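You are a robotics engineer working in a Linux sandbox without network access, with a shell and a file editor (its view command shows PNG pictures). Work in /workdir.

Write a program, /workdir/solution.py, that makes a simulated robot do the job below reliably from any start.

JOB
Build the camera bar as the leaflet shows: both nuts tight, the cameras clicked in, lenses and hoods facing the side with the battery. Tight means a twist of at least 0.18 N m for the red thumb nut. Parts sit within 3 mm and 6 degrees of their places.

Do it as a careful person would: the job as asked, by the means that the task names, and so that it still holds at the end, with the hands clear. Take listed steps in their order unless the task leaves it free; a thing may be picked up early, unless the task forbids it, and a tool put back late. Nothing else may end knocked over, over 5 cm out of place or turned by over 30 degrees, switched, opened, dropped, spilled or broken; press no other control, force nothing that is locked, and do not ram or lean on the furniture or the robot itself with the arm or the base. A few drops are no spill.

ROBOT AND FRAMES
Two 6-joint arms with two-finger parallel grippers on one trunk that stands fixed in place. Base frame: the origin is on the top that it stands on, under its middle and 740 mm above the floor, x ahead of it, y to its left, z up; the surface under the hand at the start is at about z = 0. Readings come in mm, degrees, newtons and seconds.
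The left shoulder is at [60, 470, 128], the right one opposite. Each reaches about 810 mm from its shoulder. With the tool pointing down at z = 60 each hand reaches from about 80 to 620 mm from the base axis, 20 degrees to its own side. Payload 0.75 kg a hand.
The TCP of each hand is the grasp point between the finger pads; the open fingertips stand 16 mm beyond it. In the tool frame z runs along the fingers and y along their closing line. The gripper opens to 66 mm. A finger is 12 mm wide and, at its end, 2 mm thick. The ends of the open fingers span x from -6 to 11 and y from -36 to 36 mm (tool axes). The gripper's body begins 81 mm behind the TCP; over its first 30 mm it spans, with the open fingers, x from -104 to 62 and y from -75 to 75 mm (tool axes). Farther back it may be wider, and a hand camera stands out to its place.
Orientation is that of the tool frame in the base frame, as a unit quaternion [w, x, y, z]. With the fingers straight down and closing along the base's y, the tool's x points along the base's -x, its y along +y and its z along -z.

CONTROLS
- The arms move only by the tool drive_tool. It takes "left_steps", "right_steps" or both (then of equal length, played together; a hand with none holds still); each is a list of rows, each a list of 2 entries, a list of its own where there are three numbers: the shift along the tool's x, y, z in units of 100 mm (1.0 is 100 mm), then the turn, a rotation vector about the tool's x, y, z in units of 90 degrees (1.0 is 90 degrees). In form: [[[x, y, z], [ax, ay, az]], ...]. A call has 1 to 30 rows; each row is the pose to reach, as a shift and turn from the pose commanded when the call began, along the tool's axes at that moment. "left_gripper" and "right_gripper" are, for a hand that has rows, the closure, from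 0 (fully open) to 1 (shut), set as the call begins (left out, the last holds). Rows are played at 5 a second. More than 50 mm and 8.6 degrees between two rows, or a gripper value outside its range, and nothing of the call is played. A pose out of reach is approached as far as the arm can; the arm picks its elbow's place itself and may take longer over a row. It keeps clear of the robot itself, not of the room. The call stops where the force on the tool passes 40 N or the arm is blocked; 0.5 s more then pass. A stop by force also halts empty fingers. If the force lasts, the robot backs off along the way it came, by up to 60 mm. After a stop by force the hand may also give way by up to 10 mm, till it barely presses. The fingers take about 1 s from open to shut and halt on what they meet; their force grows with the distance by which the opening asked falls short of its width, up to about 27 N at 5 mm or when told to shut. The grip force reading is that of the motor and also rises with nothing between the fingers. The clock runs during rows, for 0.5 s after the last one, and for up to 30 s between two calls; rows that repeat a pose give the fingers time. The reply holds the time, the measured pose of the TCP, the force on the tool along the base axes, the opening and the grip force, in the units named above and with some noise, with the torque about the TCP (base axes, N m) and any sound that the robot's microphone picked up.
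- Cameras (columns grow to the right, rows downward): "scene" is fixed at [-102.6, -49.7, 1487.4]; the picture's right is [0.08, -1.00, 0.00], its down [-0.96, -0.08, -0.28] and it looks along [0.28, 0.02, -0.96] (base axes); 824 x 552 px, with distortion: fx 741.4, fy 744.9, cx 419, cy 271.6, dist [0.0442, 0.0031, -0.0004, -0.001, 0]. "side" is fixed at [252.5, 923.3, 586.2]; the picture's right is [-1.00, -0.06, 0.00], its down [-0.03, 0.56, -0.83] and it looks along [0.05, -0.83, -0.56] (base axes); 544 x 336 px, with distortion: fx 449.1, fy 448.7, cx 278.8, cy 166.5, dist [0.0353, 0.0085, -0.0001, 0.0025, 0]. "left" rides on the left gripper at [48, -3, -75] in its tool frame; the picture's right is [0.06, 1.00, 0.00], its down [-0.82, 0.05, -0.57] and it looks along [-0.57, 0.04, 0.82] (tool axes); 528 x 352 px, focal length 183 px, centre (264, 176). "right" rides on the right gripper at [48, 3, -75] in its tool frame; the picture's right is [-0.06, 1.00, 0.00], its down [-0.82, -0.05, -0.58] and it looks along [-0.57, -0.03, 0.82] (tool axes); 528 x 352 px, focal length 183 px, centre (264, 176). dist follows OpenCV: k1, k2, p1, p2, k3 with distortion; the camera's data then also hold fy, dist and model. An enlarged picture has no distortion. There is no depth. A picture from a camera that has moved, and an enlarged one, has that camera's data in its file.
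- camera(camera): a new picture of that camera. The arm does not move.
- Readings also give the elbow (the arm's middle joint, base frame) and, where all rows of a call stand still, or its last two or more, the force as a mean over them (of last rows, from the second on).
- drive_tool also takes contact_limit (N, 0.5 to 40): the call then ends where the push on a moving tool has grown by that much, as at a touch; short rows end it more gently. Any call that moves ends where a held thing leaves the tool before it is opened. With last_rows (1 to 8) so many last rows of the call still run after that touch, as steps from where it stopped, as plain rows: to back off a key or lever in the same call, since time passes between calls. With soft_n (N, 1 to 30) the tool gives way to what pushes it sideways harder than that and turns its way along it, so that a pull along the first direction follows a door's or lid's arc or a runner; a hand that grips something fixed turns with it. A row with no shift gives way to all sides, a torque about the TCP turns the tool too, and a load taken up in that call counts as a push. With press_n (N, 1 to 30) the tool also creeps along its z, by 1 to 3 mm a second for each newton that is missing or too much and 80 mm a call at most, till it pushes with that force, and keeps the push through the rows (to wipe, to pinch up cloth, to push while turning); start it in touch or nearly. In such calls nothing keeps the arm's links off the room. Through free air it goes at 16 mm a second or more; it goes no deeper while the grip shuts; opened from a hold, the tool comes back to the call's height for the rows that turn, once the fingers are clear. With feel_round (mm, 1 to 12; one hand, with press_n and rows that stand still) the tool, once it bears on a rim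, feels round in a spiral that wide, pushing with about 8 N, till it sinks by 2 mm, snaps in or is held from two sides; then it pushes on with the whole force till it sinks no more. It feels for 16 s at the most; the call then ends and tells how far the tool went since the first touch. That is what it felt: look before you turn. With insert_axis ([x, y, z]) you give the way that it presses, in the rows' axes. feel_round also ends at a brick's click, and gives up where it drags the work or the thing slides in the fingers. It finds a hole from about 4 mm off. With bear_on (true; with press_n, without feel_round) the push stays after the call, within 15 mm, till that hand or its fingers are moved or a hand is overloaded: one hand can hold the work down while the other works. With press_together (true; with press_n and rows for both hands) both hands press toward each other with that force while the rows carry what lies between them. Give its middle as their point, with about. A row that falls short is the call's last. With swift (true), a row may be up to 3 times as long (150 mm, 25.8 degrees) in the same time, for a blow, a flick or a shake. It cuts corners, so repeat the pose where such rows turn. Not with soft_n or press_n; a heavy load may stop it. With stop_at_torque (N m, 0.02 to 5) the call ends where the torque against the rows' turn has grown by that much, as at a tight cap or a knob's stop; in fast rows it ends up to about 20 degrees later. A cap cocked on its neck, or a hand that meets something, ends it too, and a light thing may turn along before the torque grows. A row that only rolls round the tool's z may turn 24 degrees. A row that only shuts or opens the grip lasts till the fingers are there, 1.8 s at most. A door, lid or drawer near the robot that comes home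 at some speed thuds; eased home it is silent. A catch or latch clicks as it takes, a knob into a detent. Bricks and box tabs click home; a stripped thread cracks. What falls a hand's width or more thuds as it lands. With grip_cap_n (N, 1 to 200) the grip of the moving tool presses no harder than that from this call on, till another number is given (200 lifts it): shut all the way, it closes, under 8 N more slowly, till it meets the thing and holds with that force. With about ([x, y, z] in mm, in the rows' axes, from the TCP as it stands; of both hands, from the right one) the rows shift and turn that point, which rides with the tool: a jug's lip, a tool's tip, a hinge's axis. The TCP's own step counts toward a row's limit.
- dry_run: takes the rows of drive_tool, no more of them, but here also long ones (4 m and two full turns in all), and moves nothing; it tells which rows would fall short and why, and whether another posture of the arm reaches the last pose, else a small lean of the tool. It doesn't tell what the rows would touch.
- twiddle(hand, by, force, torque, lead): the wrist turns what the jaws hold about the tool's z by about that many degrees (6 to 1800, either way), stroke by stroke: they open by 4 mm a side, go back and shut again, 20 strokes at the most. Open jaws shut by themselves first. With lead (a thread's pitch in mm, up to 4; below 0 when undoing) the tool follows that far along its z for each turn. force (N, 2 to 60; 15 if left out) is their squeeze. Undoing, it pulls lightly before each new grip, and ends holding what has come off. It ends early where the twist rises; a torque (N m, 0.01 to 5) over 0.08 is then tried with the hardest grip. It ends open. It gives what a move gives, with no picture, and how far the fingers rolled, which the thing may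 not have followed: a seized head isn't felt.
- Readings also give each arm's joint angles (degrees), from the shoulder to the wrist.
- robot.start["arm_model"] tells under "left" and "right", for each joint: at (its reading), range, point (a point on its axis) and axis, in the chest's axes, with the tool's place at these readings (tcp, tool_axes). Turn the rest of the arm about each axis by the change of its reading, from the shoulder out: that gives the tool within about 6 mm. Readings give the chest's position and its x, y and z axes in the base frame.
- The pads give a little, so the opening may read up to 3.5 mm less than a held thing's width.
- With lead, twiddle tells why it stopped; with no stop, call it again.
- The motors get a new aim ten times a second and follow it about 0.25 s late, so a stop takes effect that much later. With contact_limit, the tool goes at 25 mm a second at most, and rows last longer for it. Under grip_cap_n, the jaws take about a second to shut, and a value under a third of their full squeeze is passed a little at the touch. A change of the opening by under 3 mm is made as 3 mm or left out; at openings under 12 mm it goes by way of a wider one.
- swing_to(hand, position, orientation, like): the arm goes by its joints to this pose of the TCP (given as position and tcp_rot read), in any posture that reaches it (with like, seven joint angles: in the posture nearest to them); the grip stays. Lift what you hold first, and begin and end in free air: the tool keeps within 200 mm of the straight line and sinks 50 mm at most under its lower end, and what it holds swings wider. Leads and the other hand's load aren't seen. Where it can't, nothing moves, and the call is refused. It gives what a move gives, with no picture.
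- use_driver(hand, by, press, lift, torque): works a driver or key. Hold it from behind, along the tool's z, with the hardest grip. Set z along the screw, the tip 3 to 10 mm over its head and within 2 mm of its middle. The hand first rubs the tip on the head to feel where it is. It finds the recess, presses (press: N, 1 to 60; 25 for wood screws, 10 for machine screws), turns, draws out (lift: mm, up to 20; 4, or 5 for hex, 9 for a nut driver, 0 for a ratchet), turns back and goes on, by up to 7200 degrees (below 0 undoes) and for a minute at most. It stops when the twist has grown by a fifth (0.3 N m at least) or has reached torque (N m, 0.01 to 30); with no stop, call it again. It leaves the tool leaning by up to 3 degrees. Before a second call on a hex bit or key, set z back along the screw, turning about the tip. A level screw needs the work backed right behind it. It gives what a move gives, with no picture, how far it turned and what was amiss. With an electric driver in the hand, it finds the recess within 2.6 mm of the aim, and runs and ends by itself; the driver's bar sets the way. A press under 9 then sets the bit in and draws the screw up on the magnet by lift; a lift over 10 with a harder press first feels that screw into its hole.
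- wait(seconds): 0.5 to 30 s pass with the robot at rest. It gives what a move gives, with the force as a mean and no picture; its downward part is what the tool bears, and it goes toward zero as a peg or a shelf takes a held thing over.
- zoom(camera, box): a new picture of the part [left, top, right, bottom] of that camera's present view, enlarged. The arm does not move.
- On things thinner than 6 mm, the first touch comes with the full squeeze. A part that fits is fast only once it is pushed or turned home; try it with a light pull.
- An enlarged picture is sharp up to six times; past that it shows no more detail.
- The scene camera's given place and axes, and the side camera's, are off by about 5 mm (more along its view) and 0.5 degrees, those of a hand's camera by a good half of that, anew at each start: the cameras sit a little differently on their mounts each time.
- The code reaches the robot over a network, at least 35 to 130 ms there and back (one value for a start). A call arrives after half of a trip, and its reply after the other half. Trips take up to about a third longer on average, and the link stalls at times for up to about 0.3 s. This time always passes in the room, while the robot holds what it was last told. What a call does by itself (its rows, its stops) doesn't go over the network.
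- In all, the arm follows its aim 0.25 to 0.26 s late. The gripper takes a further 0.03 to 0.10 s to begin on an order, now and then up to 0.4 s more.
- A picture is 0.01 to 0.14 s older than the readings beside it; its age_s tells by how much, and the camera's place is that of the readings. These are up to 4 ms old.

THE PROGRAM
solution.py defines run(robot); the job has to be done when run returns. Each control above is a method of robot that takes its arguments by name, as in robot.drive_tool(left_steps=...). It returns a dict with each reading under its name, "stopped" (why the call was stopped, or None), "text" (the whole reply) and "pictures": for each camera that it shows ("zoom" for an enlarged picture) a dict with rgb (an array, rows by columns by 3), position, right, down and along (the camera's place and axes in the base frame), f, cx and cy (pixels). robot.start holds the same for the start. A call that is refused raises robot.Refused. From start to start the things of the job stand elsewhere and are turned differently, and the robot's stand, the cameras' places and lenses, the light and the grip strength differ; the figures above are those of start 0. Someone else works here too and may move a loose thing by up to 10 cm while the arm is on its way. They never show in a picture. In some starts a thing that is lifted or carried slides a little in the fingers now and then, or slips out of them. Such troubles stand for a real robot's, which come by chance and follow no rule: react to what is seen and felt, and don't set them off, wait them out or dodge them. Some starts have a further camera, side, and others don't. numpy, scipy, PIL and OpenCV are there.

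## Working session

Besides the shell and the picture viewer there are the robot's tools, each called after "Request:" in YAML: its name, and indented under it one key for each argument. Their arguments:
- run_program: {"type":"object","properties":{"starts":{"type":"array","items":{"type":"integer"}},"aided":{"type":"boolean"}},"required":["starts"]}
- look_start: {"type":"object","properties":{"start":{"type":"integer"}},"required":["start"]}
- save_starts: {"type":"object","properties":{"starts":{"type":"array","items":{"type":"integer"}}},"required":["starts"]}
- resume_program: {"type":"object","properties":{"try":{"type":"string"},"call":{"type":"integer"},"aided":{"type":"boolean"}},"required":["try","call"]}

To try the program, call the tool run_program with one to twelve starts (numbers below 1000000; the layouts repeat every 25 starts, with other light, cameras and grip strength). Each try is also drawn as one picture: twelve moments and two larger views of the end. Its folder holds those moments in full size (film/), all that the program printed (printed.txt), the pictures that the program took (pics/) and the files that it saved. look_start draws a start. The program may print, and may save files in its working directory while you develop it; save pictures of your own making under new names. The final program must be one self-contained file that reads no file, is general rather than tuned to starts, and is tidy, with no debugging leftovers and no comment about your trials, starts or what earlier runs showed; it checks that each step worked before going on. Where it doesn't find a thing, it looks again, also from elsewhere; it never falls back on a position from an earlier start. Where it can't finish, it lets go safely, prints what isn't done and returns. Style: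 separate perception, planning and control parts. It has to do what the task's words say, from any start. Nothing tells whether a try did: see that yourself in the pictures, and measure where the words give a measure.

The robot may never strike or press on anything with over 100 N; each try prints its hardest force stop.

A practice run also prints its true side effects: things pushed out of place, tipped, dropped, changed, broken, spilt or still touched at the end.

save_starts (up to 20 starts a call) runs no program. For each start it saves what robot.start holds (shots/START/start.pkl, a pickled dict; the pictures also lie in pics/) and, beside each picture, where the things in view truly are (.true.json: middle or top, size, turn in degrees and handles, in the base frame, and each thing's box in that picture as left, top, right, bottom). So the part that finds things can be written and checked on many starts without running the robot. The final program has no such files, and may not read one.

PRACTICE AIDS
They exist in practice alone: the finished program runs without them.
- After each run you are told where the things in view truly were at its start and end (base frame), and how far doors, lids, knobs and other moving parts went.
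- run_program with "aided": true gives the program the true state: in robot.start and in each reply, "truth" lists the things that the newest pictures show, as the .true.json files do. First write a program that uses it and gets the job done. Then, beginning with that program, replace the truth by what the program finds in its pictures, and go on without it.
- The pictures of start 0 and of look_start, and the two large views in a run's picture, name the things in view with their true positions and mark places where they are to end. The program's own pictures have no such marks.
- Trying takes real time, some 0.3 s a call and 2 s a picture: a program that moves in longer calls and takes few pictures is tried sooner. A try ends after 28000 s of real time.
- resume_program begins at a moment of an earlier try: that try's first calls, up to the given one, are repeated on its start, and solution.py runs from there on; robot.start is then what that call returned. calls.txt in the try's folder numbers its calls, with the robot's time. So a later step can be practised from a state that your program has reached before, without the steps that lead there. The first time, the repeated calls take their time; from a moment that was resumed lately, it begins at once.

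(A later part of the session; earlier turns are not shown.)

```bash
cd /workdir && cat src/n_skills.py
```

```text
# ======================================================================================
# CONTROL: taking, carrying and fitting parts
# ======================================================================================

class Handler:
    """Brings a part into a hand in such a way that it can be built in.

    intent is the hand and pose last made for, and fumbles counts the mishaps since the last part was taken.
    """

    def __init__(self, world, mover, scout):
        self.world, self.mover, self.scout, self.arms = world, mover, scout, mover.arms
        self.intent, self.fumbles = None, 0

    def holder(self, thing):
        return next((arm for arm in self.arms.values() if arm.thing is thing), None)

    def plan(self, step, thing, near=None):
        """The next carry of a thing, with no more daring than it takes, or None."""
        arm, parked, transfer = self.holder(thing), self.mover.parked_bodies(), None
        for daring in range(2 if arm else 3):
            planner = GraspPlanner(self.world, thing, step, parked, arm and (arm.hand, arm.grasp), daring)
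            transfer = min(filter(None, (transfer, planner.plan(near))), key=lambda plan: plan.cost, default=None)
            if transfer and transfer.cost < 13:
                break
        log("  plan", thing.kind.name, thing.middle, describe(transfer))  # DEV
        if arm and not transfer:
            self.unload(arm)
            raise Mishap(f"the {thing.kind.name} could not be used as it was held")
        return transfer

    def clear_way(self, step):
        """Sets aside the parts of later steps that a hand still holds, or that would be hemmed in by then."""
        later = [thing for thing in self.world.loose(*PARTS) if thing.kind is not step.kind]
        parked = self.mover.parked_bodies()
        for thing in sorted(later, key=lambda thing: not self.holder(thing)):
            vetted, thing.vetted, own = thing.vetted, True, self.world.last_step(thing.kind)
            if self.holder(thing) or not vetted and GraspPlanner(self.world, thing, own, parked).hemmed_in():
                self.set_aside(thing)

    def set_aside(self, thing):
        """Moves a part of a later step to a free spot, if that can be done; tells whether it has."""
        step = self.world.last_step(thing.kind)
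        transfer = self.plan(step, thing)
        if transfer and transfer.start is not None:
            transfer = self.approach(step, thing, transfer)
            if self.pick(self.arms[transfer.hand], thing, transfer):
                transfer = self.plan(step, thing)
        if transfer:
            self.set_down(self.arms[transfer.hand], transfer.end)
        return bool(transfer)

    def choose(self, step):
        """The part to be built in next, with its first carry: one that is held or badly seated, or else the easiest."""
        things, place = self.world.loose(step.kind), apply(self.world.place_of(step), step.kind.middle)
        things = ([thing for thing in things if self.holder(thing)]
                  or [thing for thing in things if np.linalg.norm(thing.middle - place) < 35] or things)
        plans = [(thing, self.plan(step, thing)) for thing in things]
        if not any(transfer for _, transfer in plans):
            for thing in things:
                thing.familiar = False
            plans = [(thing, self.plan(step, thing)) for thing in things if self.scout.visit(thing)]
        if any(transfer for _, transfer in plans):
            return min((plan for plan in plans if plan[1]), key=lambda plan: plan[1].cost)
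        points = [place] + [thing.middle for thing in things]
        neighbours = [(np.linalg.norm(other.middle - point), other) for point in points
                      for other in self.world.loose(*PARTS) if other.kind is not step.kind]
        for distance, other in sorted(neighbours, key=lambda entry: entry[0]):
            if distance < 150 and self.set_aside(other):
                break
        raise Mishap(f"no {step.kind.name} can be taken as things lie")

    def fetch(self, step):
        """Tells the arm that holds a part for the step, and the pose at which it can let the part go."""
        thing, transfer = self.choose(step)
        for _ in range(8):
            slid = transfer.start is None
            if not slid:
                transfer = self.approach(step, thing, transfer)
                slid = self.pick(self.arms[transfer.hand], thing, transfer)
            arm, unsure = self.arms[transfer.hand], len(thing.options) > 1
            if unsure:
                self.scout.show(arm)
            if unsure or slid:
                transfer = self.plan(step, thing)
            if transfer.last:
                return arm, transfer.end
            self.set_down(arm, transfer.end)
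            transfer = self.plan(step, thing)
            if transfer is None:
                break
        raise Mishap(f"the {thing.kind.name} cannot be turned as it is needed")

    def approach(self, step, thing, transfer):
        """Takes the open hand over a thing and plans anew with what its camera shows, till the plan stands."""
        for _ in range(5):
            arm, tool = self.arms[transfer.hand], transfer.start @ transfer.grasp.pose
            self.intent = arm.hand, tool
            self.mover.park(self.mover.other(arm))
            router = self.mover.router(arm, transfer.grasp.opening)
            line = arm.kinematics.solve(np.array([tool @ shift(z=-back) for back in (42, 56, 70, 84)]))
            free = np.cumprod(np.r_[True, ((arm.kinematics.room(line) > 1) & (router.clearance(line) > 6))[1:]])
            if not self.mover.go(arm, line[free.sum() - 1], transfer.grasp.opening):
                raise Mishap(f"there is no way to the {thing.kind.name}")
            self.scout.inspect(arm, thing)
            transfer = self.plan(step, thing, self.intent)
            if transfer is None:
                break
            if transfer.hand == arm.hand and is_near(tool, transfer.start @ transfer.grasp.pose, 12, 12):
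                return transfer
        raise Mishap(f"the {thing.kind.name} cannot be taken as it lies")

    def pick(self, arm, thing, transfer):
        """Takes and lifts a thing; tells whether it sits in the hand in a way that calls for a new plan."""
        grasp, thing.pose = transfer.grasp, thing.kind.alike(thing.pose, transfer.start)
        skew = inverse(thing.pose) @ transfer.start
        self.move(arm, transfer.start @ grasp.pose @ shift(z=-42), pace=20, opening=grasp.opening)
        before = thing.pose
        self.scout.inspect(arm, thing)
        if gap_between(before, thing.pose)[1] > 45:
            raise Mishap(f"the {thing.kind.name} is not as it was")
        tool = thing.pose @ skew @ grasp.pose
        self.move(arm, tool @ shift(z=-30), tool @ shift(z=-1))
        arm.settle(tool, PINCH, 1.3, 1.0, 2)
        if gap_between(tool, arm.pose)[0] > 7:
            raise Mishap(f"the hand does not get to the {thing.kind.name}")
        width = arm.grip(0.0)
        log("  grip", width, grasp.width, twist_between(tool, arm.pose))  # DEV
        if abs(width - grasp.width) > 4.2:
            raise Mishap(f"the fingers did not shut on the {thing.kind.name}")
        arm.thing, arm.grasp, self.fumbles = thing, Grasp(inverse(thing.pose @ skew) @ arm.pose, grasp.width), 0
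        arm.grasp.pose[:3, 3] -= arm.grasp.pose[:3, 1] * (arm.grasp.pose[:3, 1] @ (arm.grasp.pose - grasp.pose)[:3, 3])
        self.move(arm, shift(z=Station.RISE) @ arm.pose, pace=9)
        self.check_grip(arm)
        self.scout.check_held(arm)
        over_end = arm.kinematics.solve(shift(z=Station.RISE) @ transfer.end @ arm.grasp.pose)
        return not is_near(grasp.pose, arm.grasp.pose, 3, 5) or arm.kinematics.room(over_end) < 0

    @staticmethod
    def check_grip(arm):
        if not arm.holds:
            raise Mishap(f"the {arm.thing.kind.name} has slipped out of the hand")

    @staticmethod
    def move(arm, *targets, **options):
        stopped = arm.line(*targets, **options)
        if stopped:
            raise Mishap(f"the {arm.hand} hand was stopped ({stopped})")

    def carry(self, arm, pose, rise):
        """Takes the held thing to so many mm over a pose."""
        self.intent = arm.hand, pose @ arm.grasp.pose
        if not self.mover.go(arm, arm.kinematics.solve(shift(z=rise) @ pose @ arm.grasp.pose)):
            raise Mishap(f"there is no way for the {arm.thing.kind.name}")
        self.check_grip(arm)

    def set_down(self, arm, pose):
        thing = arm.thing
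        self.carry(arm, pose, Station.RISE)
        pose = pose @ self.scout.check_held(arm)
        tool = pose @ arm.grasp.pose
        self.move(arm, shift(z=6) @ tool)
        self.move(arm, shift(z=-1.5) @ tool, pace=5)
        thing.level = apply(pose, thing.kind.middle)[2] - thing.kind.height(pose) / 2
        self.let_go(arm)
        self.draw_back(arm, 42, 56, 70)
        self.scout.inspect(arm, thing)

    def unload(self, arm):
        """Puts down what a hand holds, however it sits there; it has to be found anew."""
        thing = arm.thing
        tool = unloading(self.mover.router(arm), thing.kind.boxes.at(inverse(arm.grasp.pose)), self.world.spots(40))
        if tool is None:
            raise Mishap(f"there is no room to put the {thing.kind.name} down")
        self.carry(arm, tool @ inverse(arm.grasp.pose), 40)
        arm.line(tool, pace=6, free=False, contact_limit=15)
        self.world.lose(self.let_go(arm))
        self.draw_back(arm, 56)

    @staticmethod
    def let_go(arm):
        """Opens the fingers; tells the thing that they held."""
        thing, grasp, arm.thing, arm.grasp = arm.thing, arm.grasp, None, None
        thing.pose = arm.pose @ inverse(grasp.pose)
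        arm.grip(grasp.opening)
        return thing

    def draw_back(self, arm, *distances):
        """Takes the open hand back along its fingers, by the first of some distances at which it is clear."""
        targets = np.array([arm.pose @ shift(z=-distance) for distance in distances])
        joints = arm.kinematics.solve(targets)
        clearances = self.mover.router(arm).clearance(joints, 9.0)
        target = targets[np.where(arm.kinematics.room(joints) > 0, clearances, -99).argmax()]
        for _ in range(3):
            arm.sync()
            self.move(arm, target)
            log("  drawn back", targets.tolist().index(target.tolist()), twist_between(target, arm.pose))  # DEV
            if gap_between(target, arm.pose)[0] < 9:
                return
            arm.synced = False
        raise Mishap(f"the {arm.hand} hand does not come back")

    def back_off(self, arm):
        """After a mishap, takes a hand clear of what it has met; it keeps what it still holds, and nothing else."""
        arm.synced = False
        if arm.thing:
            arm.grip(0.0)
            if arm.holds:
                arm.thing.pose = arm.pose @ inverse(arm.grasp.pose)
            else:
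                self.world.drop(self.let_go(arm))
        elif arm.value("finger_force") > 5:
            arm.grip(arm.opening + 10)
        if arm.pose[2, 3] < 320:
            arm.unstretch()
            ways = [shift(z=36) @ arm.pose, arm.pose @ shift(z=-40)][::1 if arm.thing else -1]
            ways.append(arm.kinematics.forward(arm.joints + (0, -4, 0, 0, 4, 0)))
            joints = arm.kinematics.solve(np.array(ways))
            router = self.mover.router(arm)
            least = min(router.clearance(arm.joints), 3.0) - 1
            good = (arm.kinematics.room(joints) > -2) & (router.clearance(joints) > least)
            if good.any():
                arm.sync()
                arm.line(ways[good.argmax()], pace=9)

    def recover(self):
        """Takes the hands clear after a mishap; a part is put down after its second one, to be taken anew."""
        if self.intent:
            self.world.shunned.append(self.intent)
        self.fumbles += 1
        for arm in self.arms.values():
            self.back_off(arm)
        for arm in self.arms.values():
            if arm.thing and self.fumbles % 2 == 0:
                self.unload(arm)


class Fitter:
    """Puts a held part in its place, and makes it fast there."""

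    PITCH, TIGHT, TIGHT_ENOUGH = 1.0, 0.34, 0.27

    def __init__(self, world, scout, handler):
        self.world, self.scout, self.handler, self.mover = world, scout, handler, handler.mover

    def fit(self, arm, step, end):
        thing, clicks = arm.thing, arm.link.clicks
        self.handler.carry(arm, self.world.gate_of(step) @ end, step.depth + 10)
        checkpoint("over " + step.kind.name, (arm, step))  # DEV
        if step.gate:
            self.pass_gate(arm, step)
        self.insert(arm, step)
        if step.kind is CAMERA and arm.link.clicks == clicks:
            arm.press(16, 24, 30, 30)
        clicked = step.kind is CAMERA and arm.link.clicks > clicks
        held, grasp = arm.pose, arm.grasp
        self.handler.let_go(arm)
        if clicked:
            thing.pose, step.thing, step.fast = self.world.place_of(step), thing, True
        self.lay_flat(arm, step.kind, held)
        if step.gate:
            self.handler.draw_back(arm, Station.CLEAR)
            self.handler.move(arm, self.world.gate_of(step) @ arm.pose, pace=6)
        else:
            self.handler.draw_back(arm, Station.CLEAR, 48, 62)
        if not clicked and not self.check_seat(arm, step, thing):
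            self.take_back(arm, step, thing, grasp)
            raise Mishap(f"the {step.kind.name} does not sit right")

    def adopt(self, step):
        """Takes a part that has dropped into its place for built in, if a close look bears that out; tells if so."""
        place = self.world.place_of(step)
        for thing in self.world.loose(step.kind):
            if np.linalg.norm(thing.middle - apply(place, step.kind.middle)) < 15 and not self.handler.holder(thing):
                arm = self.scout.visit(thing)
                right_way = len(thing.options) == 1 and is_near(step.kind.alike(place, thing.pose), thing.pose, 12, 10)
                return bool(arm) and right_way and self.check_seat(arm, step, thing)
        return False

    def pass_gate(self, arm, step):
        """Lines the hand up in front of the place, and takes it in slowly."""
        for _ in range(2):
            tool = shift(z=step.depth + 8) @ self.scout.take_aim(arm, step)
            arm.settle(self.world.gate_of(step) @ tool, -80 * Z)
        log("  gate", self.mover.router(arm).clearance(arm.kinematics.solve(np.array([tool, shift(z=-20) @ tool]))))  # DEV
        self.handler.move(arm, tool, pace=6)

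    def lay_flat(self, arm, kind, held):
        """Nudges a part that was tipped forward in the hand at the pose held, so that it sinks into its pocket."""
        along, back = self.world.foot.pose[:3, :2].T
        if kind is RECORDER:
            self.handler.move(arm, shift(*-7 * back) @ held, held, pace=4, free=False)
        if kind is BATTERY:
            swung = nudged(held @ shift(z=-85), np.r_[0, 0, 0, 7.5 * along]) @ shift(z=85)
            self.handler.move(arm, swung, pace=4, free=False)
            arm.grip(58.0)

    def check_seat(self, arm, step, thing):
        """Takes a part that has been let go for built in, if it sits as it should; tells whether it does."""
        off = self.scout.find_at_place(arm, step, thing)
        aside, above = 2.2 if step.kind is HOOD else 3.5, 8.0 if step.kind is NUT else 4.5
        if np.hypot(*off[:2]) > aside or off[2] > step.proud + above or (np.abs(off[3:]) > 5.5).any():
            return False
        play = np.clip(off * (1, 1, 0, 0, 0, 1), -1.5, 1.5)
        thing.pose = thing.kind.alike(self.world.place_of(step), thing.pose) @ nudged(shift(z=step.proud), play)
        step.thing, step.fast = thing, not step.proud
        return True

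    def take_back(self, arm, step, thing, grasp):
        """Grips a part as before if it hangs on its pocket's wall, where the bar leaves room for no other grasp."""
        entry = thing.kind.alike(self.world.place_of(step) @ step.entry, thing.pose)
        if step.kind in (RECORDER, BATTERY) and is_near(entry, thing.pose, 12, 14):
            tool = shift(*thing.middle - apply(entry, thing.kind.middle)) @ entry @ grasp.pose
            self.handler.move(arm, tool @ shift(z=-Station.CLEAR), tool, pace=6)
            arm.thing, arm.grasp = thing, grasp
            arm.grip(0.0)

    def make_fast(self, step):
        if step.kind is NUT:
            self.tighten(step)
        else:
            self.click_in(step)
        step.thing.pose, step.fast = shift(z=-step.proud) @ step.thing.pose, True

    def lookout(self, arm, step, tool):
        """Where the hand stands to take aim: over the place, or with a nut so far back that the stud shows."""
        over = shift(z=step.depth + 10) @ tool
        back = shift(*-19 * unit(tool[:3, 0] * (1, 1, 0))) @ over
        joints = arm.kinematics.solve(back)
        free = step.kind is NUT and arm.kinematics.room(joints) > 1 and self.mover.router(arm).clearance(joints) > 2
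        return back if free else over

    def line_up(self, arm, step):
        """Holds the part in line with its place; tells the tool's pose that seats it."""
        for _ in range(4):
            tool = self.scout.take_aim(arm, step)
            lookout, point = self.lookout(arm, step, tool), apply(inverse(arm.grasp.pose), (0, 0, 0))
            miss = np.hypot(*(apply(lookout, point) - apply(arm.pose, point))[:2])
            turned = gap_between(tool, arm.pose)[1]
            log("  line up", miss, turned)  # DEV
            if miss < 2.5 and turned < 2:
                break
            self.handler.move(arm, lookout)
        return tool

    def enter(self, arm, step):
        """Lowers the part till it goes in; where it lands on a rim instead, it is lifted and tried a little aside.

        As that may shift what it lands on, it is aimed anew every few tries. Tells the tool's pose that seats it.
        """
        hole = HoleSearch()
        for _ in range(7):
            tool = self.line_up(arm, step)
            point = apply(inverse(arm.grasp.pose), (0, 0, 0))
            for _ in range(3):
                aim, landings = shift(*hole.aim) @ tool, []
                self.handler.move(arm, shift(z=step.depth + 5) @ aim, pace=7)
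                arm.settle(shift(z=step.depth + 4.5) @ aim, point)
                for deep in (4, 7):
                    self.handler.move(arm, shift(z=step.depth - deep) @ aim, pace=4, free=False)
                    landed = apply(arm.pose, point) - apply(tool, point)
                    log("  landed", hole.aim, landed - step.depth * Z, arm.force)  # DEV
                    if landed[2] < step.depth - 3:
                        return shift(*landed[:2]) @ tool
                    landings.append(landed[:2])
                hole.rule_out(landings)
            hole.fade()
            self.handler.move(arm, shift(z=step.depth + 10) @ tool, pace=7)
        raise Mishap(f"the {step.kind.name} does not go in")

    def insert(self, arm, step):
        """Lowers the part into its place, square with the foot; a cradle or hood that binds drops once it is let go."""
        seat = self.enter(arm, step) @ inverse(arm.grasp.pose)
        if step.snug:
            seat = self.world.place_of(step) @ shift(y=-step.snug) @ step.entry
            height = min(step.depth - 4, (arm.pose @ inverse(arm.grasp.pose) - seat)[2, 3] - 1)
            self.handler.move(arm, shift(z=height) @ seat @ arm.grasp.pose, pace=4, free=False)
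        if step.kind in (CRADLE, CAMERA, HOOD):
            seat = frame(step.kind.alike(self.world.foot.pose @ step.place, seat)[:3, :3], seat[:3, 3])
        above = {NUT: 4, BATTERY: 0}.get(step.kind, -4)
        self.handler.move(arm, shift(z=above) @ seat @ arm.grasp.pose, pace=5, free=False)
        if step.kind is not NUT and self.way_left(arm, step) > 4.5:
            arm.press(12)
            if self.way_left(arm, step) > (0.8 * step.depth if step.kind in (CRADLE, HOOD) else 4.5):
                raise Mishap(f"the {step.kind.name} does not go down")

    def way_left(self, arm, step):
        """How far the held part is seen to be above where it is to be let go."""
        miss = twist_between(self.scout.take_aim(arm, step) @ inverse(arm.grasp.pose), arm.thing.pose)
        log("  down", miss, arm.force)  # DEV
        return miss[2] - step.proud

    def click_in(self, step):
        """Presses a camera home with the tips of the shut fingers."""
        camera = step.thing
        holds = [shift(z=CAMERA.size[2]) @ turn(2, yaw) @ turn(1, 180 + lean) @ shift(z=-16)
                 for lean in (0, 10, 20, 30, 38, 45, 52) for yaw in range(0, 360, 30)]
        tools = camera.pose @ np.array(holds)
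        for arm in self.mover.nearest_first(camera.middle):
            router = Router(arm.kinematics, gripper_boxes(0.0), self.world.obstacles(camera))
            joints = arm.kinematics.solve(np.array([shift(z=40) @ tools, shift(z=-5) @ tools]))
            good = np.flatnonzero(((arm.kinematics.room(joints) > 4) & (router.clearance(joints) > 4)).all(axis=0))
            if len(good) and self.mover.go(arm, joints[0, good[0]], 40.0):
                self.scout.find_build(self.scout.site_views(arm, step))
                clicks, tool = arm.link.clicks, camera.pose @ holds[good[0]]
                self.handler.move(arm, shift(z=15) @ tool, opening=0.0)
                self.handler.move(arm, tool, pace=5, free=False)
                arm.press(16, 24, 30, 30)
                self.handler.draw_back(arm, 30)
                if arm.link.clicks > clicks:
                    return
        raise Mishap("the camera does not click in")

    def plan_stroke(self, step, opening):
        """The arm that is to turn a nut, and the joint angles along its stroke."""
        place, plans = shift(*step.thing.pose[:2, 3], self.world.place_of(step)[2, 3]), []
        for arm in self.mover.nearest_first(place[:3, 3]):
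            obstacles = Boxes.join(self.world.obstacles(step.thing), self.mover.parked_bodies()[arm.hand])
            plans.append((arm, nut_stroke(Router(arm.kinematics, gripper_boxes(opening), obstacles), place)))
        return max(plans, key=lambda plan: min(len(plan[1]), 24))

    def tighten(self, step):
        """Runs a nut down its stud, stroke by stroke, and pulls it tight; a leaning hand runs it with a lighter grip.

        A twist that comes long before the nut can be down is only taken for a bind, unless it comes again and again.
        """
        opening = 36.0
        arm, stroke = self.plan_stroke(step, opening)
        log("  stroke", arm.hand, len(stroke), stroke[0] if len(stroke) else None)  # DEV
        if len(stroke) < 4 or not self.mover.go(
                arm, arm.kinematics.solve(arm.kinematics.forward(stroke[0]) @ shift(z=-30)), opening):
            raise Mishap("there is no way to the nut")
        before = self.world.place_of(step)
        self.scout.find_build(self.scout.site_views(arm, step))
        tools = shift(*(self.world.place_of(step) - before)[:3, 3]) @ arm.kinematics.forward(stroke)
        stroke, force = arm.kinematics.solve(tools), 200.0 if tilt_between(tools[0, :3, 2], -Z) < 5 else 13.0
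        square = int(np.abs(stroke[:-3, 5] + 10).argmin())
        self.handler.move(arm, tools[0], pace=7)
        for _ in range(500 // len(stroke)):
            self.grip_nut(arm, stroke[0], force)
            snug = arm.follow([stroke[1:] - stroke[0] + arm.joints], 48.0, free=False, stop_at_torque=0.12)
            log("  turned", arm.value("width"), twist_between(tools[0] @ shift(*PINCH), arm.pose @ shift(*PINCH)), snug)  # DEV
            step.turns += (arm.joints[5] - stroke[0, 5]) / 360 + 0.3 * bool(snug)
            self.wind_back(arm, stroke[square if snug else 0, 5], opening)
            if snug:
                self.grip_nut(arm, stroke[square])
                if self.pull_tight(arm) and step.turns > 0.8 * step.proud / self.PITCH:
                    arm.grip(opening)
                    self.handler.move(arm, arm.pose @ shift(z=-30))
                    return
                self.wind_back(arm, stroke[0, 5], opening)
        raise Mishap("the nut does not get tight")

    @staticmethod
    def grip_nut(arm, joints, force=200.0):
        arm.settle(arm.kinematics.forward(joints), PINCH, 1.0, 1.8, 3)
        arm.rest()
        if abs(arm.grip(0.0, force) - 24.5) > 4:
            raise Mishap("the fingers did not shut on the nut")

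    @staticmethod
    def wind_back(arm, roll, opening):
        """Opens the fingers and rolls them back to an angle of the last joint."""
        arm.grip(opening)
        arm.sync()
        if arm.follow([np.r_[arm.joints[:5], roll]], 60.0):
            raise Mishap("the hand met something beside the nut")

    def pull_tight(self, arm):
        """Rolls the hand on in small steps, till the twist is ample or the fingers slip; tells if it was enough."""
        twists = [0.0]
        while len(twists) < 17 and np.mean(twists[-2:]) < self.TIGHT:
            arm.play([arm.aim @ turn(2, 3)] * 3)
            twists.append(-arm.pose[:3, 2] @ arm.value("ft_torque"))
        log("  twists", np.array(twists))  # DEV
        return np.mean(twists[-2:]) > self.TIGHT or np.convolve(twists, np.ones(3) / 3).max() > self.TIGHT_ENOUGH
```

```bash
cd /workdir && cat src/z_job.py src/m_scout.py src/f_world.py
```

```text
# ======================================================================================
# THE JOB
# ======================================================================================

class Job:
    """Works through the leaflet."""

    TRIES = 12

    def __init__(self, robot):
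        self.link = Link(robot)
        calibration = Calibration(robot.start)
        self.world = World(calibration.kinematics)
        self.arms = {hand: Arm(hand, self.link, calibration) for hand in HANDS}
        self.mover = Mover(self.world, self.arms)
        self.scout = Scout(self.world, calibration, Eyes(self.link, calibration, self.arms), self.mover)
        self.handler = Handler(self.world, self.mover, self.scout)
        self.fitter = Fitter(self.world, self.scout, self.handler)

    def build(self):
        self.persist(self.look_round)
        while self.world.next_step:
            self.persist(self.take_step)
            if not self.world.next_step:
                self.persist(lambda: self.scout.search(PARTS))

    def look_round(self):
        self.scout.calibrate()
        self.scout.search([TRAY] + PARTS)

    def take_step(self):
        step = self.world.next_step
        checkpoint(step.kind.name)  # DEV
        self.handler.clear_way(step)
        if step.thing is None and not self.fitter.adopt(step):
            arm, end = self.handler.fetch(step)
            self.fitter.fit(arm, step, end)
        if not step.fast:
            self.fitter.make_fast(step)

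    def persist(self, action):
        """Tries an action till it works, with the hands drawn back and a fresh look after each mishap."""
        for attempt in range(self.TRIES):
            try:
                if attempt:
                    self.recover()
                action()
                self.world.shunned.clear()
                return
            except (Mishap, ValueError) as mishap:
                print(f"Trying again: {mishap}.")
                log("MISHAP", mishap, _tb.format_exc() if isinstance(mishap, ValueError) else "")  # DEV
        raise Failure("no try has worked")

    def recover(self):
        self.handler.recover()
        if self.world.surveyed:
            self.scout.search(PARTS)

    def give_up(self, reason):
        """Puts down what the hands hold, draws them clear and tells what is left to do."""
        left = [step.kind.name for step in self.world.steps if not step.fast]
        print(f"Stopped: {reason}. Not built in: {', '.join(left) or 'nothing'}.")
        log("NOT DONE", reason, _tb.format_exc()[-900:])  # DEV
        for arm in sorted(self.arms.values(), key=lambda arm: arm.thing is not None):
            with contextlib.suppress(Mishap):
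                self.handler.back_off(arm)
                if arm.thing:
                    self.handler.unload(arm)
                self.mover.park(arm)


def run(robot):
    job = Job(robot)
    job = dev_begin(job)  # DEV
    try:
        job.build()
    except Exception as trouble:
        job.give_up(trouble)


# ======================================================================================
# CONTROL: looking, to keep the world up to date
# ======================================================================================

class Scout:
    """Moves the cameras about, and enters what they show in the world and in the calibration."""

    STANDING = doubt_of(2.0, 2.0, 0.8, 0.3, 0.3, 1.0)
    SLIDING = doubt_of(0.5, 0.5, 0.1, 0.15, 0.15, 0.4)

    def __init__(self, world, calibration, eyes, mover):
        self.world, self.calibration, self.eyes, self.mover = world, calibration, eyes, mover
        self.arms = mover.arms

    def calibrate(self):
        """Lets all cameras see the foot, and begins again if it has been moved meanwhile."""
        for _ in range(4):
            self.world.clear()
            self.search([FOOT])
            if not self.world.of(FOOT):
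                raise Mishap("the foot is not to be found")
            foot = self.world.foot
            view = self.eyes.close("scene", apply(foot.pose, FOOT.shape.points), 30)
            before = Fit([view], FOOT.shape, foot.pose, doubt_of(5, 5, 10, 0.7, 0.7, 2))
            self.calibration.begin(foot.pose)
            self.calibration.add(view, before.pose, before.information)
            seen = [self.sight_foot(arm) for arm in self.arms.values()]
            self.clear_view()
            later = self.eyes.close("scene", apply(foot.pose, FOOT.shape.points), 30)
            later.pose = view.pose
            after = Fit([later], FOOT.shape, before.pose, doubt_of(5, 5, 0.02, 0.01, 0.01, 2))
            log("calibration", seen, before.score, after.score, gap_between(before.pose, after.pose), self.calibration.values)  # DEV
            if all(seen) and after.score > 0.8 * before.score and is_near(before.pose, after.pose, 1.5, 0.7):
                self.world.clear()
                self.world.add(FOOT, self.calibration.foot())
                self.mover.margins = dict.fromkeys(HANDS, 0.0)
                return
        raise Failure("the cameras could not be calibrated on the foot")

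    def sight_foot(self, arm, count=9):
        """Looks at the foot from postures that differ as much as they can; tells whether enough of them saw it."""
        self.mover.park(self.mover.other(arm))
        groups = [vantages(self.mover.router(arm), arm.mount, self.world.foot.middle, distances, 20, 65)
                  for distances in ((240, 360), (360, 600))]
        choices, far = np.vstack(groups), np.repeat([0, 1], [len(group) for group in groups])
        novelty, good = np.full(len(choices), 90.0), 0
        for _ in range(2 * count):
            index = self.mover.go_near(arm, choices, -60 * novelty + 1e4 * far * (good < 2))
            if index is None:
                break
            apart = np.linalg.norm((choices - choices[index]) * (1, 1.5, 1.5, 0.6, 1, 0.3), axis=1)
            novelty = np.minimum(novelty, apart)
            wide, foot = self.eyes.wide(arm.hand), self.calibration.foot()
            doubt = self.calibration.foot_doubt(wide)
            rough = Fit.anywhere(wide, FOOT.shape, foot, doubt, count=12)
            close = self.eyes.close(arm.hand, apply(rough.pose, FOOT.shape.points))
            fit = Fit([close], FOOT.shape, foot, doubt, start=rough.pose)
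            log("  foot", rough.score, fit.score, fit.seen, twist_between(foot, fit.pose))  # DEV
            keep_picture(close, [(FOOT.shape, fit.pose)], "cal")  # DEV
            if fit.score > 0.55 and fit.seen > 50:
                self.calibration.add(close, fit.pose, fit.information)
                good += 1
                if good == count:
                    break
        return good >= count - 3

    def clear_view(self):
        for arm in self.arms.values():
            self.mover.park(arm)

    def search(self, kinds):
        """Looks for the things of these kinds that the world lacks, from one place after another till it has them.

        Things that have been lost may lie anyhow; the more views fail to show them, the less clear they need be.
        """
        self.clear_view()
        scene, lost, surveys = self.eyes.table(), self.world.surveyed, []
        if lost:
            self.review(scene)
        elif self.take_from(self.survey(scene, 0), kinds, 0.76):
            return
        for count, view in enumerate(itertools.chain([scene], self.hand_views())):
            surveys.append(self.survey(view, 2 if lost else 1))
            least = max(0.84 - 0.03 * count, 0.62) if lost else 0.76
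            if any(self.take_from(survey, kinds, least) for survey in surveys):
                return
        self.world.doubted.clear()

    def survey(self, view, effort):
        return Survey(view, self.world.level_at, self.world.doubt_at, effort)

    def review(self, view):
        """Follows the build in the scene camera's view, and forgets the things that have left their places."""
        world, survey = self.world, self.survey(view, 0)
        shape, around = world.shape_of(world.built), view.around(world.foot.middle, 330, 1.4)
        for spread in (3, 15, 50):
            fit = Fit.anywhere(around, shape, world.foot.levelled, doubt_of(spread, spread, 1, 0.2, 0.2, spread / 4))
            log("  review build", fit.score, twist_between(world.foot.pose, fit.pose))  # DEV
            if fit.score > 0.5:
                world.move(world.built, fit.pose)
                break
        for step in world.exposed:
            if self.is_gone(survey, step.thing):
                world.reopen(step)
        for step in world.steps:  # DEV
            if step.kind in (CRADLE, HOOD) and not step.thing and all(c.thing for c in step.carriers):  # DEV
                log("  absent?", self.is_gone(survey, Thing(step.kind, world.place_of(step), None)))  # DEV
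        for thing in world.built:
            survey.take(thing.kind, thing.pose)
        for thing in set(world.loose(*PARTS)) - {arm.thing for arm in self.arms.values()}:
            mark = survey.examine(thing.kind, thing.levelled)[0]
            log("  review", thing.kind.name, mark)  # DEV
            if mark is not None and mark < 0.5:
                world.lose(thing)

    def is_gone(self, survey, thing):
        """Whether a survey shows neither the colour nor the edges of a part that was built in."""
        mark, others = survey.examine(thing.kind, thing.pose)[0], self.world.shapes_near(thing.middle, thing)
        fit = Fit([survey.plain.around(thing.middle, 70, 0.6)], thing.kind.shape, thing.pose, self.STANDING, others)
        log("  review built", thing.kind.name, mark, fit.score)  # DEV
        return mark is not None and mark < 0.6 and fit.score < 0.55

    def hand_views(self):
        """Views from the hands all over the table, beginning near where things were missed."""
        points = list(itertools.product((330, 130, 520), (-480, -300, -100, 100, 300, 480)))
        misses = [place[:2] for kind, place in self.world.missed.items() if self.world.lacking([kind])]
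        for x, y in sorted(points, key=lambda point: min((np.hypot(*(point - place)) for place in misses), default=0)):
            arm = self.arms["left" if y > 0 else "right"]
            self.mover.park(self.mover.other(arm))
            choices = vantages(self.mover.router(arm), arm.mount, np.array([x, y, 0.0]), (330, 420), 25)
            if self.mover.go_near(arm, choices, 2000 * arm.kinematics.forward(choices)[:, 2, 2]) is not None:
                yield self.eyes.wide(arm.hand)

    def take_from(self, survey, kinds, least):
        """Enters the missing things that earn a least mark in a survey; tells whether all are known now."""
        world = self.world
        for thing in world.things:
            survey.take(thing.kind, thing.pose)
        if survey.view.camera == "scene" and not world.of(LEAFLET):
            world.side = max(world.side, survey.right_edge())
            world.add(LEAFLET, survey.leaflet())
        for group in ([FOOT, TRAY], PARTS):
            for kind, pose in survey.find(world.lacking(kind for kind in group if kind in kinds), least):
                thing = world.add(kind, pose)
                thing.familiar = not survey.effort
                beside = [other.kind for other in world.near(pose[:3, 3], 0)]
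                if kind is UPRIGHT and pose[2, 2] > 0.99 and HOLDER not in beside:
                    world.add(HOLDER, pose)
                if survey.effort < 2:
                    thing.vote(votes_in(survey.plain, kind, pose) * {CAMERA: 1.0, HOOD: 0.5}.get(kind, 0.0))
        world.surveyed = world.surveyed or kinds != [FOOT]
        return not world.lacking(kind for kind in kinds if kind is not TRAY)

    def visit(self, thing):
        """Takes a hand over a loose thing, to find how it lies; tells the arm, if one got there."""
        for arm in self.mover.nearest_first(thing.middle):
            self.mover.park(self.mover.other(arm))
            choices = vantages(self.mover.router(arm), arm.mount, thing.middle, (170, 250), 15, 45)
            hidden = is_hidden(thing.middle, arm.kinematics.forward(choices) @ arm.mount, self.world.obstacles(thing))
            if not arm.thing and self.mover.go_near(arm, choices, 1e4 * hidden) is not None:
                self.inspect(arm, thing)
                return arm
        return None

    def inspect(self, arm, thing):
        """Finds a loose thing, and those round it, from where the hand stands."""
        kind, guess, wide = thing.kind, thing.levelled, self.eyes.wide(arm.hand)
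        others = self.world.shapes_near(thing.middle, thing, *self.world.of(TRAY))
        close = self.eyes.close(arm.hand, apply(guess, kind.shape.points), 18 if thing.familiar else 35)
        views = [wide.around(thing.middle, np.linalg.norm(kind.size) + 30, 0.6), close]
        lie, level = Lie(views, kind, guess, thing.level is not None, others), self.world.level_under(thing)
        log("  inspect", kind.name, lie.fit.score, lie.fit.seen, twist_between(guess, lie.fit.pose))  # DEV
        if lie.fit.score < 0.65 or not thing.familiar:
            lie.reconsider(level)
        keep_picture(close, [(kind.shape, lie.fit.pose)], "see")  # DEV
        if not lie.convinces(thing.familiar) or self.world.overlaps(thing, lie.fit.pose):
            self.world.forget(thing)
            raise Mishap(f"the {kind.name} is not where it was")
        for holder in self.world.of(HOLDER) if kind is UPRIGHT and lie.fit.pose[2, 2] > 0.99 else ():
            if np.linalg.norm(holder.pose[:3, 3] - thing.pose[:3, 3]) < 20:
                holder.pose = lie.fit.pose
        thing.found_at(lie.fit.pose, level if lie.flat else None)
        thing.vote(votes_in(close, kind, thing.pose, others) * (0.4 if kind is HOOD else 1.0))
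        for other in set(self.world.near(thing.middle, 70)) & set(self.world.loose(TRAY, *PARTS)) - {thing}:
            around = self.world.shapes_near(other.middle, other)
            fit = Fit([wide], other.kind.shape, other.levelled, Lie.FLAT / 2, around)
            log("   neighbour", other.kind.name, fit.score, fit.seen, twist_between(other.pose, fit.pose))  # DEV
            if fit.score > 0.55 and fit.seen > 8:
                other.pose = fit.pose

    def find_held(self, arm, views):
        """Finds how the held thing sits in the hand; tells whether it has slid far."""
        thing, tool = arm.thing, views[0].tool
        guess, others = tool @ inverse(arm.grasp.pose), self.world.shapes_near(thing.middle, thing)
        fit = fit_pinched(views, thing.kind, guess, tool @ shift(*PINCH), others)
        log("  held", fit.score, fit.seen, twist_between(inverse(tool) @ guess, inverse(tool) @ fit.pose))  # DEV
        if not shows(views[-1], thing.kind, fit):
            keep_picture(views[-1], [(thing.kind.shape, fit.pose)], "lost")  # DEV
            raise Mishap(f"the {thing.kind.name} is not where the hand should have it")
        thing.pose = fit.pose
        arm.grasp = Grasp(inverse(thing.pose) @ tool, arm.grasp.width)
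< truncated lines 285-307 >
...ematics.forward(choices)[:, 2, 3], Router.stride(choices, arm.joints)
            if self.mover.go_near(arm, choices, 2.0 * heights - 2.0 * np.minimum(strides, 200)) is None:
                break
            view = self.eyes.close("scene", apply(thing.pose, thing.kind.shape.points), 30)
            view.blockers = [(finger_shape(arm.opening), arm.pose)]
            views = [view.around(thing.middle, 80, 0.7), view]
            fit = Fit.closely(views, thing.kind.shape, thing.pose, doubt_of(5, 5, 4, 1, 1, 1))
            log("  shown", fit.score, twist_between(thing.pose, fit.pose))  # DEV
            keep_picture(view, [(thing.kind.shape, fit.pose)], "show")  # DEV
            self.vote_held(arm, view, fit.pose)
            if len(thing.options) == 1:
                break

    def find_build(self, views):
        """Finds the build, and then its bar and its foot apart, as the uprights have some play between them."""
        world = self.world
        others = world.shapes_near(world.foot.middle, *world.built, *world.of(TRAY, LEAFLET), within=280)
        fit = Fit.closely(views, world.shape_of(world.built), world.foot.levelled, self.STANDING, others)
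        log("  build", fit.score, fit.seen, twist_between(world.foot.pose, fit.pose))  # DEV
        if fit.score < 0.45:
            keep_picture(views[0], [(world.shape_of(world.built), fit.pose)], "lost")  # DEV
            raise Mishap("the foot is not where it was")
        world.move(world.built, fit.pose)
        bar = [thing for thing in world.built if thing.kind in (RAIL, NUT, CRADLE, CAMERA, HOOD)]
        if bar:
            self.refine(views, bar, world.of(UPRIGHT))
            self.refine(views, [thing for thing in world.built if thing.kind in (FOOT, RECORDER, BATTERY)])

    def refine(self, views, things, riders=()):
        """Follows things that may have slid a little together, and takes others along with them."""
        others = self.world.shapes_near(things[0].middle, *things, within=230)
        fit = Fit(views, self.world.shape_of(things), things[0].pose, self.SLIDING, others, (4, 3, 2))
        log("  refine", things[0].kind.name, len(things), fit.score, fit.seen, twist_between(things[0].pose, fit.pose))  # DEV
        if fit.score > 0.5:
            self.world.move([*things, *riders], fit.pose)

    def find_stud(self, views, upright):
        """Follows an upright's stud, which has play in the rail's hole."""
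        nuts = [(nut.kind.shape, nut.pose) for nut in self.world.of(NUT)]
        fit = Fit.closely(views, stud_shape(112), upright.pose, doubt_of(1.2, 1.2, 0.1, 0.05, 0.05, 0.05), nuts)
        log("  stud", fit.score, fit.seen, twist_between(upright.pose, fit.pose))  # DEV
        if fit.score > 0.45:
            upright.pose = fit.pose

    def site_views(self, arm, step):
        """A wide view, and close ones of where a step's part meets what carries it."""
        place, (a, b, _) = self.world.place_of(step), step.kind.size / 2
        if step.kind is RAIL:
            points = [[(x, 0, 0), (x, 0, 45)] for x in STUD_X]
        else:
            points = [list(itertools.product((-a, a), (-b, b), (0, step.depth + 30)))]
        return [self.eyes.wide(arm.hand)] + [self.eyes.close(arm.hand, apply(place, group)) for group in points]

    def take_aim(self, arm, step):
        """Finds the held part and what will carry it in the same pictures; tells the tool's pose that brings it in."""
        thing, views = arm.thing, self.site_views(arm, step)
        if self.find_held(arm, views):
            raise Mishap(f"the {thing.kind.name} has slid in the hand")
        self.find_build(views)
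        for carrier in step.carriers:
            if step.kind is NUT:
                self.find_stud(views, carrier.thing)
            else:
                self.refine(views, [carrier.thing])
        keep_picture(views[-1], [(thing.kind.shape, thing.pose), (self.world.shape_of(self.world.built), self.world.foot.pose)], "aim")  # DEV
        return thing.kind.alike(self.world.place_of(step) @ step.entry, thing.pose) @ arm.grasp.pose

    def find_at_place(self, arm, step, thing):
        """Finds a part that has been let go at its place; tells the twist by which it is off, in the place's axes."""
        views = self.site_views(arm, step)
        self.find_build(views)
        place = thing.kind.alike(self.world.place_of(step), thing.pose)
        others = self.world.shapes_near(thing.middle, thing)
        fits = [Fit.closely(views, thing.kind.shape, guess, doubt_of(1.5, 1.5, 3.0, 2.0, 2.0, 2.0), others)
                for guess in (place, nudged(place, twist_between(place, thing.pose) * 0.6))]
        fit = max(fits, key=lambda fit: fit.score)
        off = twist_between(np.eye(4), inverse(place) @ fit.pose)
        log("  seat", fit.score, fit.seen, off)  # DEV
        keep_picture(views[-1], [(thing.kind.shape, fit.pose), (self.world.shape_of(self.world.built), self.world.foot.pose)], "seat")  # DEV
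        if not shows(views[-1], thing.kind, fit):
            self.world.forget(thing)
            raise Mishap(f"the {thing.kind.name} is not at its place")
        thing.pose, thing.level = fit.pose, None
        return off


# ======================================================================================
# PLANNING: what stands where
# ======================================================================================

class Thing:
    """A thing that lies flat on a level, or askew if that is None.

    votes tell how well each of its kind's lookalikes suits what has been seen, familiar that there is little doubt
    about how it lies, and vetted that it has been made sure that a hand can still take it when its turn comes.
    """

    def __init__(self, kind, pose, level):
        self.kind, self.pose, self.level = kind, pose, level
        self.votes, self.familiar, self.vetted = np.zeros(len(kind.lookalikes)), False, False

    @property
    def middle(self):
        return apply(self.pose, self.kind.middle)

    @property
    def options(self):
        """The lookalikes that it may still be."""
        return [k for k, votes in enumerate(self.votes) if votes > self.votes.max() - 1.0]

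    @property
    def levelled(self):
        return self.pose if self.level is None else self.kind.levelled(self.pose, self.level)

    def found_at(self, pose, level):
        """Takes the pose that a close look has shown; if that is quite another, the votes so far are void."""
        pose = self.kind.alike(pose, self.pose)
        if gap_between(self.pose, pose)[1] > 45:
            self.votes[:] = 0.0
        self.pose, self.level, self.familiar = pose, level, True

    def vote(self, votes):
        """Takes in votes, and takes the thing to be turned as the best lookalike; tells that turn."""
        alikes, votes = self.kind.lookalikes, self.votes + votes
        best, votes = alikes[votes.argmax()], np.maximum(votes - votes.max(), -2.5)
        self.pose = self.pose @ best
        self.votes = np.array([votes[np.argmin([np.abs(best @ a - b).max() for b in alikes])] for a in alikes])
        return best


class World:
    """The things that have been found, the build's steps, and the room that the robot must keep out of.

    doubted holds things that were not there when a hand came, missed the place where each kind was last lost, and
    shunned the (hand, pose) pairs that led to mishaps. The room is free up to side on the right and far ahead.
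    """

    TABLE = Boxes.between(((-400, -900, -100), (1100, 900, 0)))
    UNKNOWN = Boxes.between(((0, -400, 0), (700, 400, 120)), ((200, -600, 0), (700, 600, 120)))
    MAST = Boxes.between(((-52, -52, 0), (52, 52, 45)), ((-300, -32, 0), (32, 32, 900)))

    def __init__(self, kinematics):
        self.kinematics, self.steps = kinematics, leaflet_steps()
        self.clear()

    def clear(self):
        self.things, self.doubted, self.shunned, self.missed = [], [], [], {}
        self.surveyed, self.side, self.far = False, 580.0, 660.0

    def of(self, *kinds):
        return [thing for thing in self.things if thing.kind in kinds]

    def add(self, kind, pose):
        """Notes a thing; as it stands on the table, the wall can only begin beyond it."""
        middle, flat = apply(pose, kind.middle), np.abs(pose[2, :3]).max() > 0.998
        level = 0.0 if kind in (FOOT, TRAY, LEAFLET) else self.level_at(middle) if flat else None
        self.things.append(Thing(kind, pose, level))
        self.side = max(self.side, -middle[1] + 50)
        self.far = max(self.far, pose[0, 3] + 200 if kind is LEAFLET else middle[0] + 45)
        return self.things[-1]

    def lose(self, thing):
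        self.things.remove(thing)
        if thing.familiar:
            self.missed[thing.kind] = thing.middle

    def drop(self, thing):
        """Loses a thing that has slipped from a hand, unless it was right over its place, where it may sit now."""
        step, self.missed[thing.kind] = self.next_step, thing.middle
        place = thing.kind.alike(self.place_of(step), thing.pose)
        if step.kind is thing.kind and is_near(place, thing.pose, step.depth + 22, 25):
            thing.pose, thing.level, thing.familiar = place, None, False
        else:
            self.lose(thing)

    def forget(self, thing):
        self.lose(thing)
        self.doubted.append(thing)

    def doubt_at(self, kind, point):
        """What speaks against a thing at a point: vain looks there, a loss far from it, or the foot without a loss."""
        letdowns = sum(thing.kind is kind and np.linalg.norm(thing.middle - point) < 15 for thing in self.doubted)
        away = np.hypot(*(self.missed.get(kind, point) - point)[:2])
        on_foot = kind not in self.missed and self.level_at(point) > TRAY_FLOOR
        return 0.15 * (letdowns + np.clip(away / 150 - 0.8, 0, 1) + on_foot)

    def lacking(self, kinds):
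        """How many things are yet to be found of each of these kinds that is not complete."""
        return {kind: kind.count - len(self.of(kind)) for kind in kinds if len(self.of(kind)) < kind.count}

    @property
    def foot(self):
        return self.of(FOOT)[0]

    @property
    def built(self):
        return [self.foot] + [step.thing for step in self.steps if step.thing]

    @property
    def next_step(self):
        return next((step for step in self.steps if not step.fast), None)

    @property
    def exposed(self):
        """The steps whose parts are only put on, with nothing on them yet, so that they could be knocked off."""
        covered = [carrier for step in self.steps if step.thing for carrier in step.carriers]
        return [step for step in self.steps
                if step.thing and (step.kind in (CRADLE, HOOD) or not step.fast) and step not in covered]

    def reopen(self, step):
        self.lose(step.thing)
        step.thing, step.turns, step.fast = None, 0.0, False

    def loose(self, *kinds):
        return [thing for thing in self.of(*kinds) if thing not in self.built]

    @staticmethod
    def move(things, pose):
        """Moves the first of some things to a pose, and the others with it."""
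        change = pose @ np.linalg.inv(things[0].pose)
        for thing in things:
            thing.pose = change @ thing.pose

    @staticmethod
    def shape_of(things):
        """Some things as one shape, in the frame of the first."""
        shape = Shape()
        for thing in things:
            shape.add(thing.kind.shape, inverse(things[0].pose) @ thing.pose)
        return shape

    def place_of(self, step):
        """Where a step's part goes, given how the parts that carry it sit."""
        nominal = self.foot.pose @ step.place
        if not step.carriers or not all(carrier.thing for carrier in step.carriers):
            return nominal
        if step.kind is RAIL:
            a, b = (apply(carrier.thing.pose, (0, 0, 126)) for carrier in step.carriers)
            return shift(*(a + b) / 2 - 26 * Z) @ turn(2, np.degrees(np.arctan2(*(b - a)[1::-1])))
        carrier = step.carriers[0]
        seat = carrier.kind.alike(carrier.thing.pose, self.foot.pose @ carrier.place)
        place = seat @ inverse(carrier.place) @ step.place
        return frame(nominal[:3, :3], place[:3, 3]) if step.kind is NUT else place

    def last_step(self, kind):
        return [step for step in self.steps if step.kind is kind][-1]

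    def boxes_before(self, step):
        """The room that the parts will take which have yet to be built in before a step."""
        return [early.kind.boxes.at(self.foot.pose @ early.place) for early in self.steps[:self.steps.index(step)]
                if not early.thing]

    def gate_of(self, step):
        """The shift from a step's place to where the hand comes down."""
        return shift(*-step.gate * self.foot.pose[:3, 1])

    def level_at(self, point):
        """The height of what a thing would lie on at a point."""
        for kind, half, level in ((FOOT, (122, 63), 14.0), (TRAY, (138, 143), TRAY_FLOOR)):
            if any((np.abs(apply(inverse(thing.pose), point)[:2]) < half).all() for thing in self.of(kind)):
                return level
        return 0.0

    def level_under(self, thing):
        """The height from which a thing rises, though it may lean on something."""
        if thing.level is not None:
            return thing.level
        return max(self.level_at(thing.middle), thing.middle[2] - thing.kind.height(thing.pose) / 2 - 12)

    def overlaps(self, thing, pose):
        """Whether a thing at a pose would be where another part is known to be."""
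        boxes = thing.kind.boxes.at(pose)
        return any(other.familiar and boxes.clearance(other.kind.boxes.at(other.pose)) < -9
                   for other in self.loose(thing.kind) if other is not thing)

    def spots(self, step):
        """Poses all over that part of the table and the trays which the hands reach well."""
        points = itertools.product(range(90, 500, step), range(-440, 441, step))
        return np.array([shift(x, y, self.level_at((x, y, 0))) for x, y in points])

    def near(self, point, distance):
        return [thing for thing in self.things
                if np.linalg.norm(thing.middle - point) < distance + np.linalg.norm(thing.kind.size) / 2]

    def shapes_near(self, point, *without, within=150):
        """The (shape, pose) pairs that may hide what is at a point."""
        return [(thing.kind.shape, thing.pose) for thing in self.near(point, within) if thing not in without]

    def obstacles(self, *without):
        """The table first, the robot's mast, the room beyond the table, and the things."""
        wall = Boxes.between(((-400, -self.side - 200, 0), (1100, -self.side, 1200)),
                             ((self.far, -900, 0), (1100, 900, 1200)))
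        return Boxes.join(self.TABLE, self.MAST, wall, *(() if self.surveyed else (self.UNKNOWN,)),
                          *(thing.kind.boxes.at(thing.pose) for thing in self.things if thing not in without))
```

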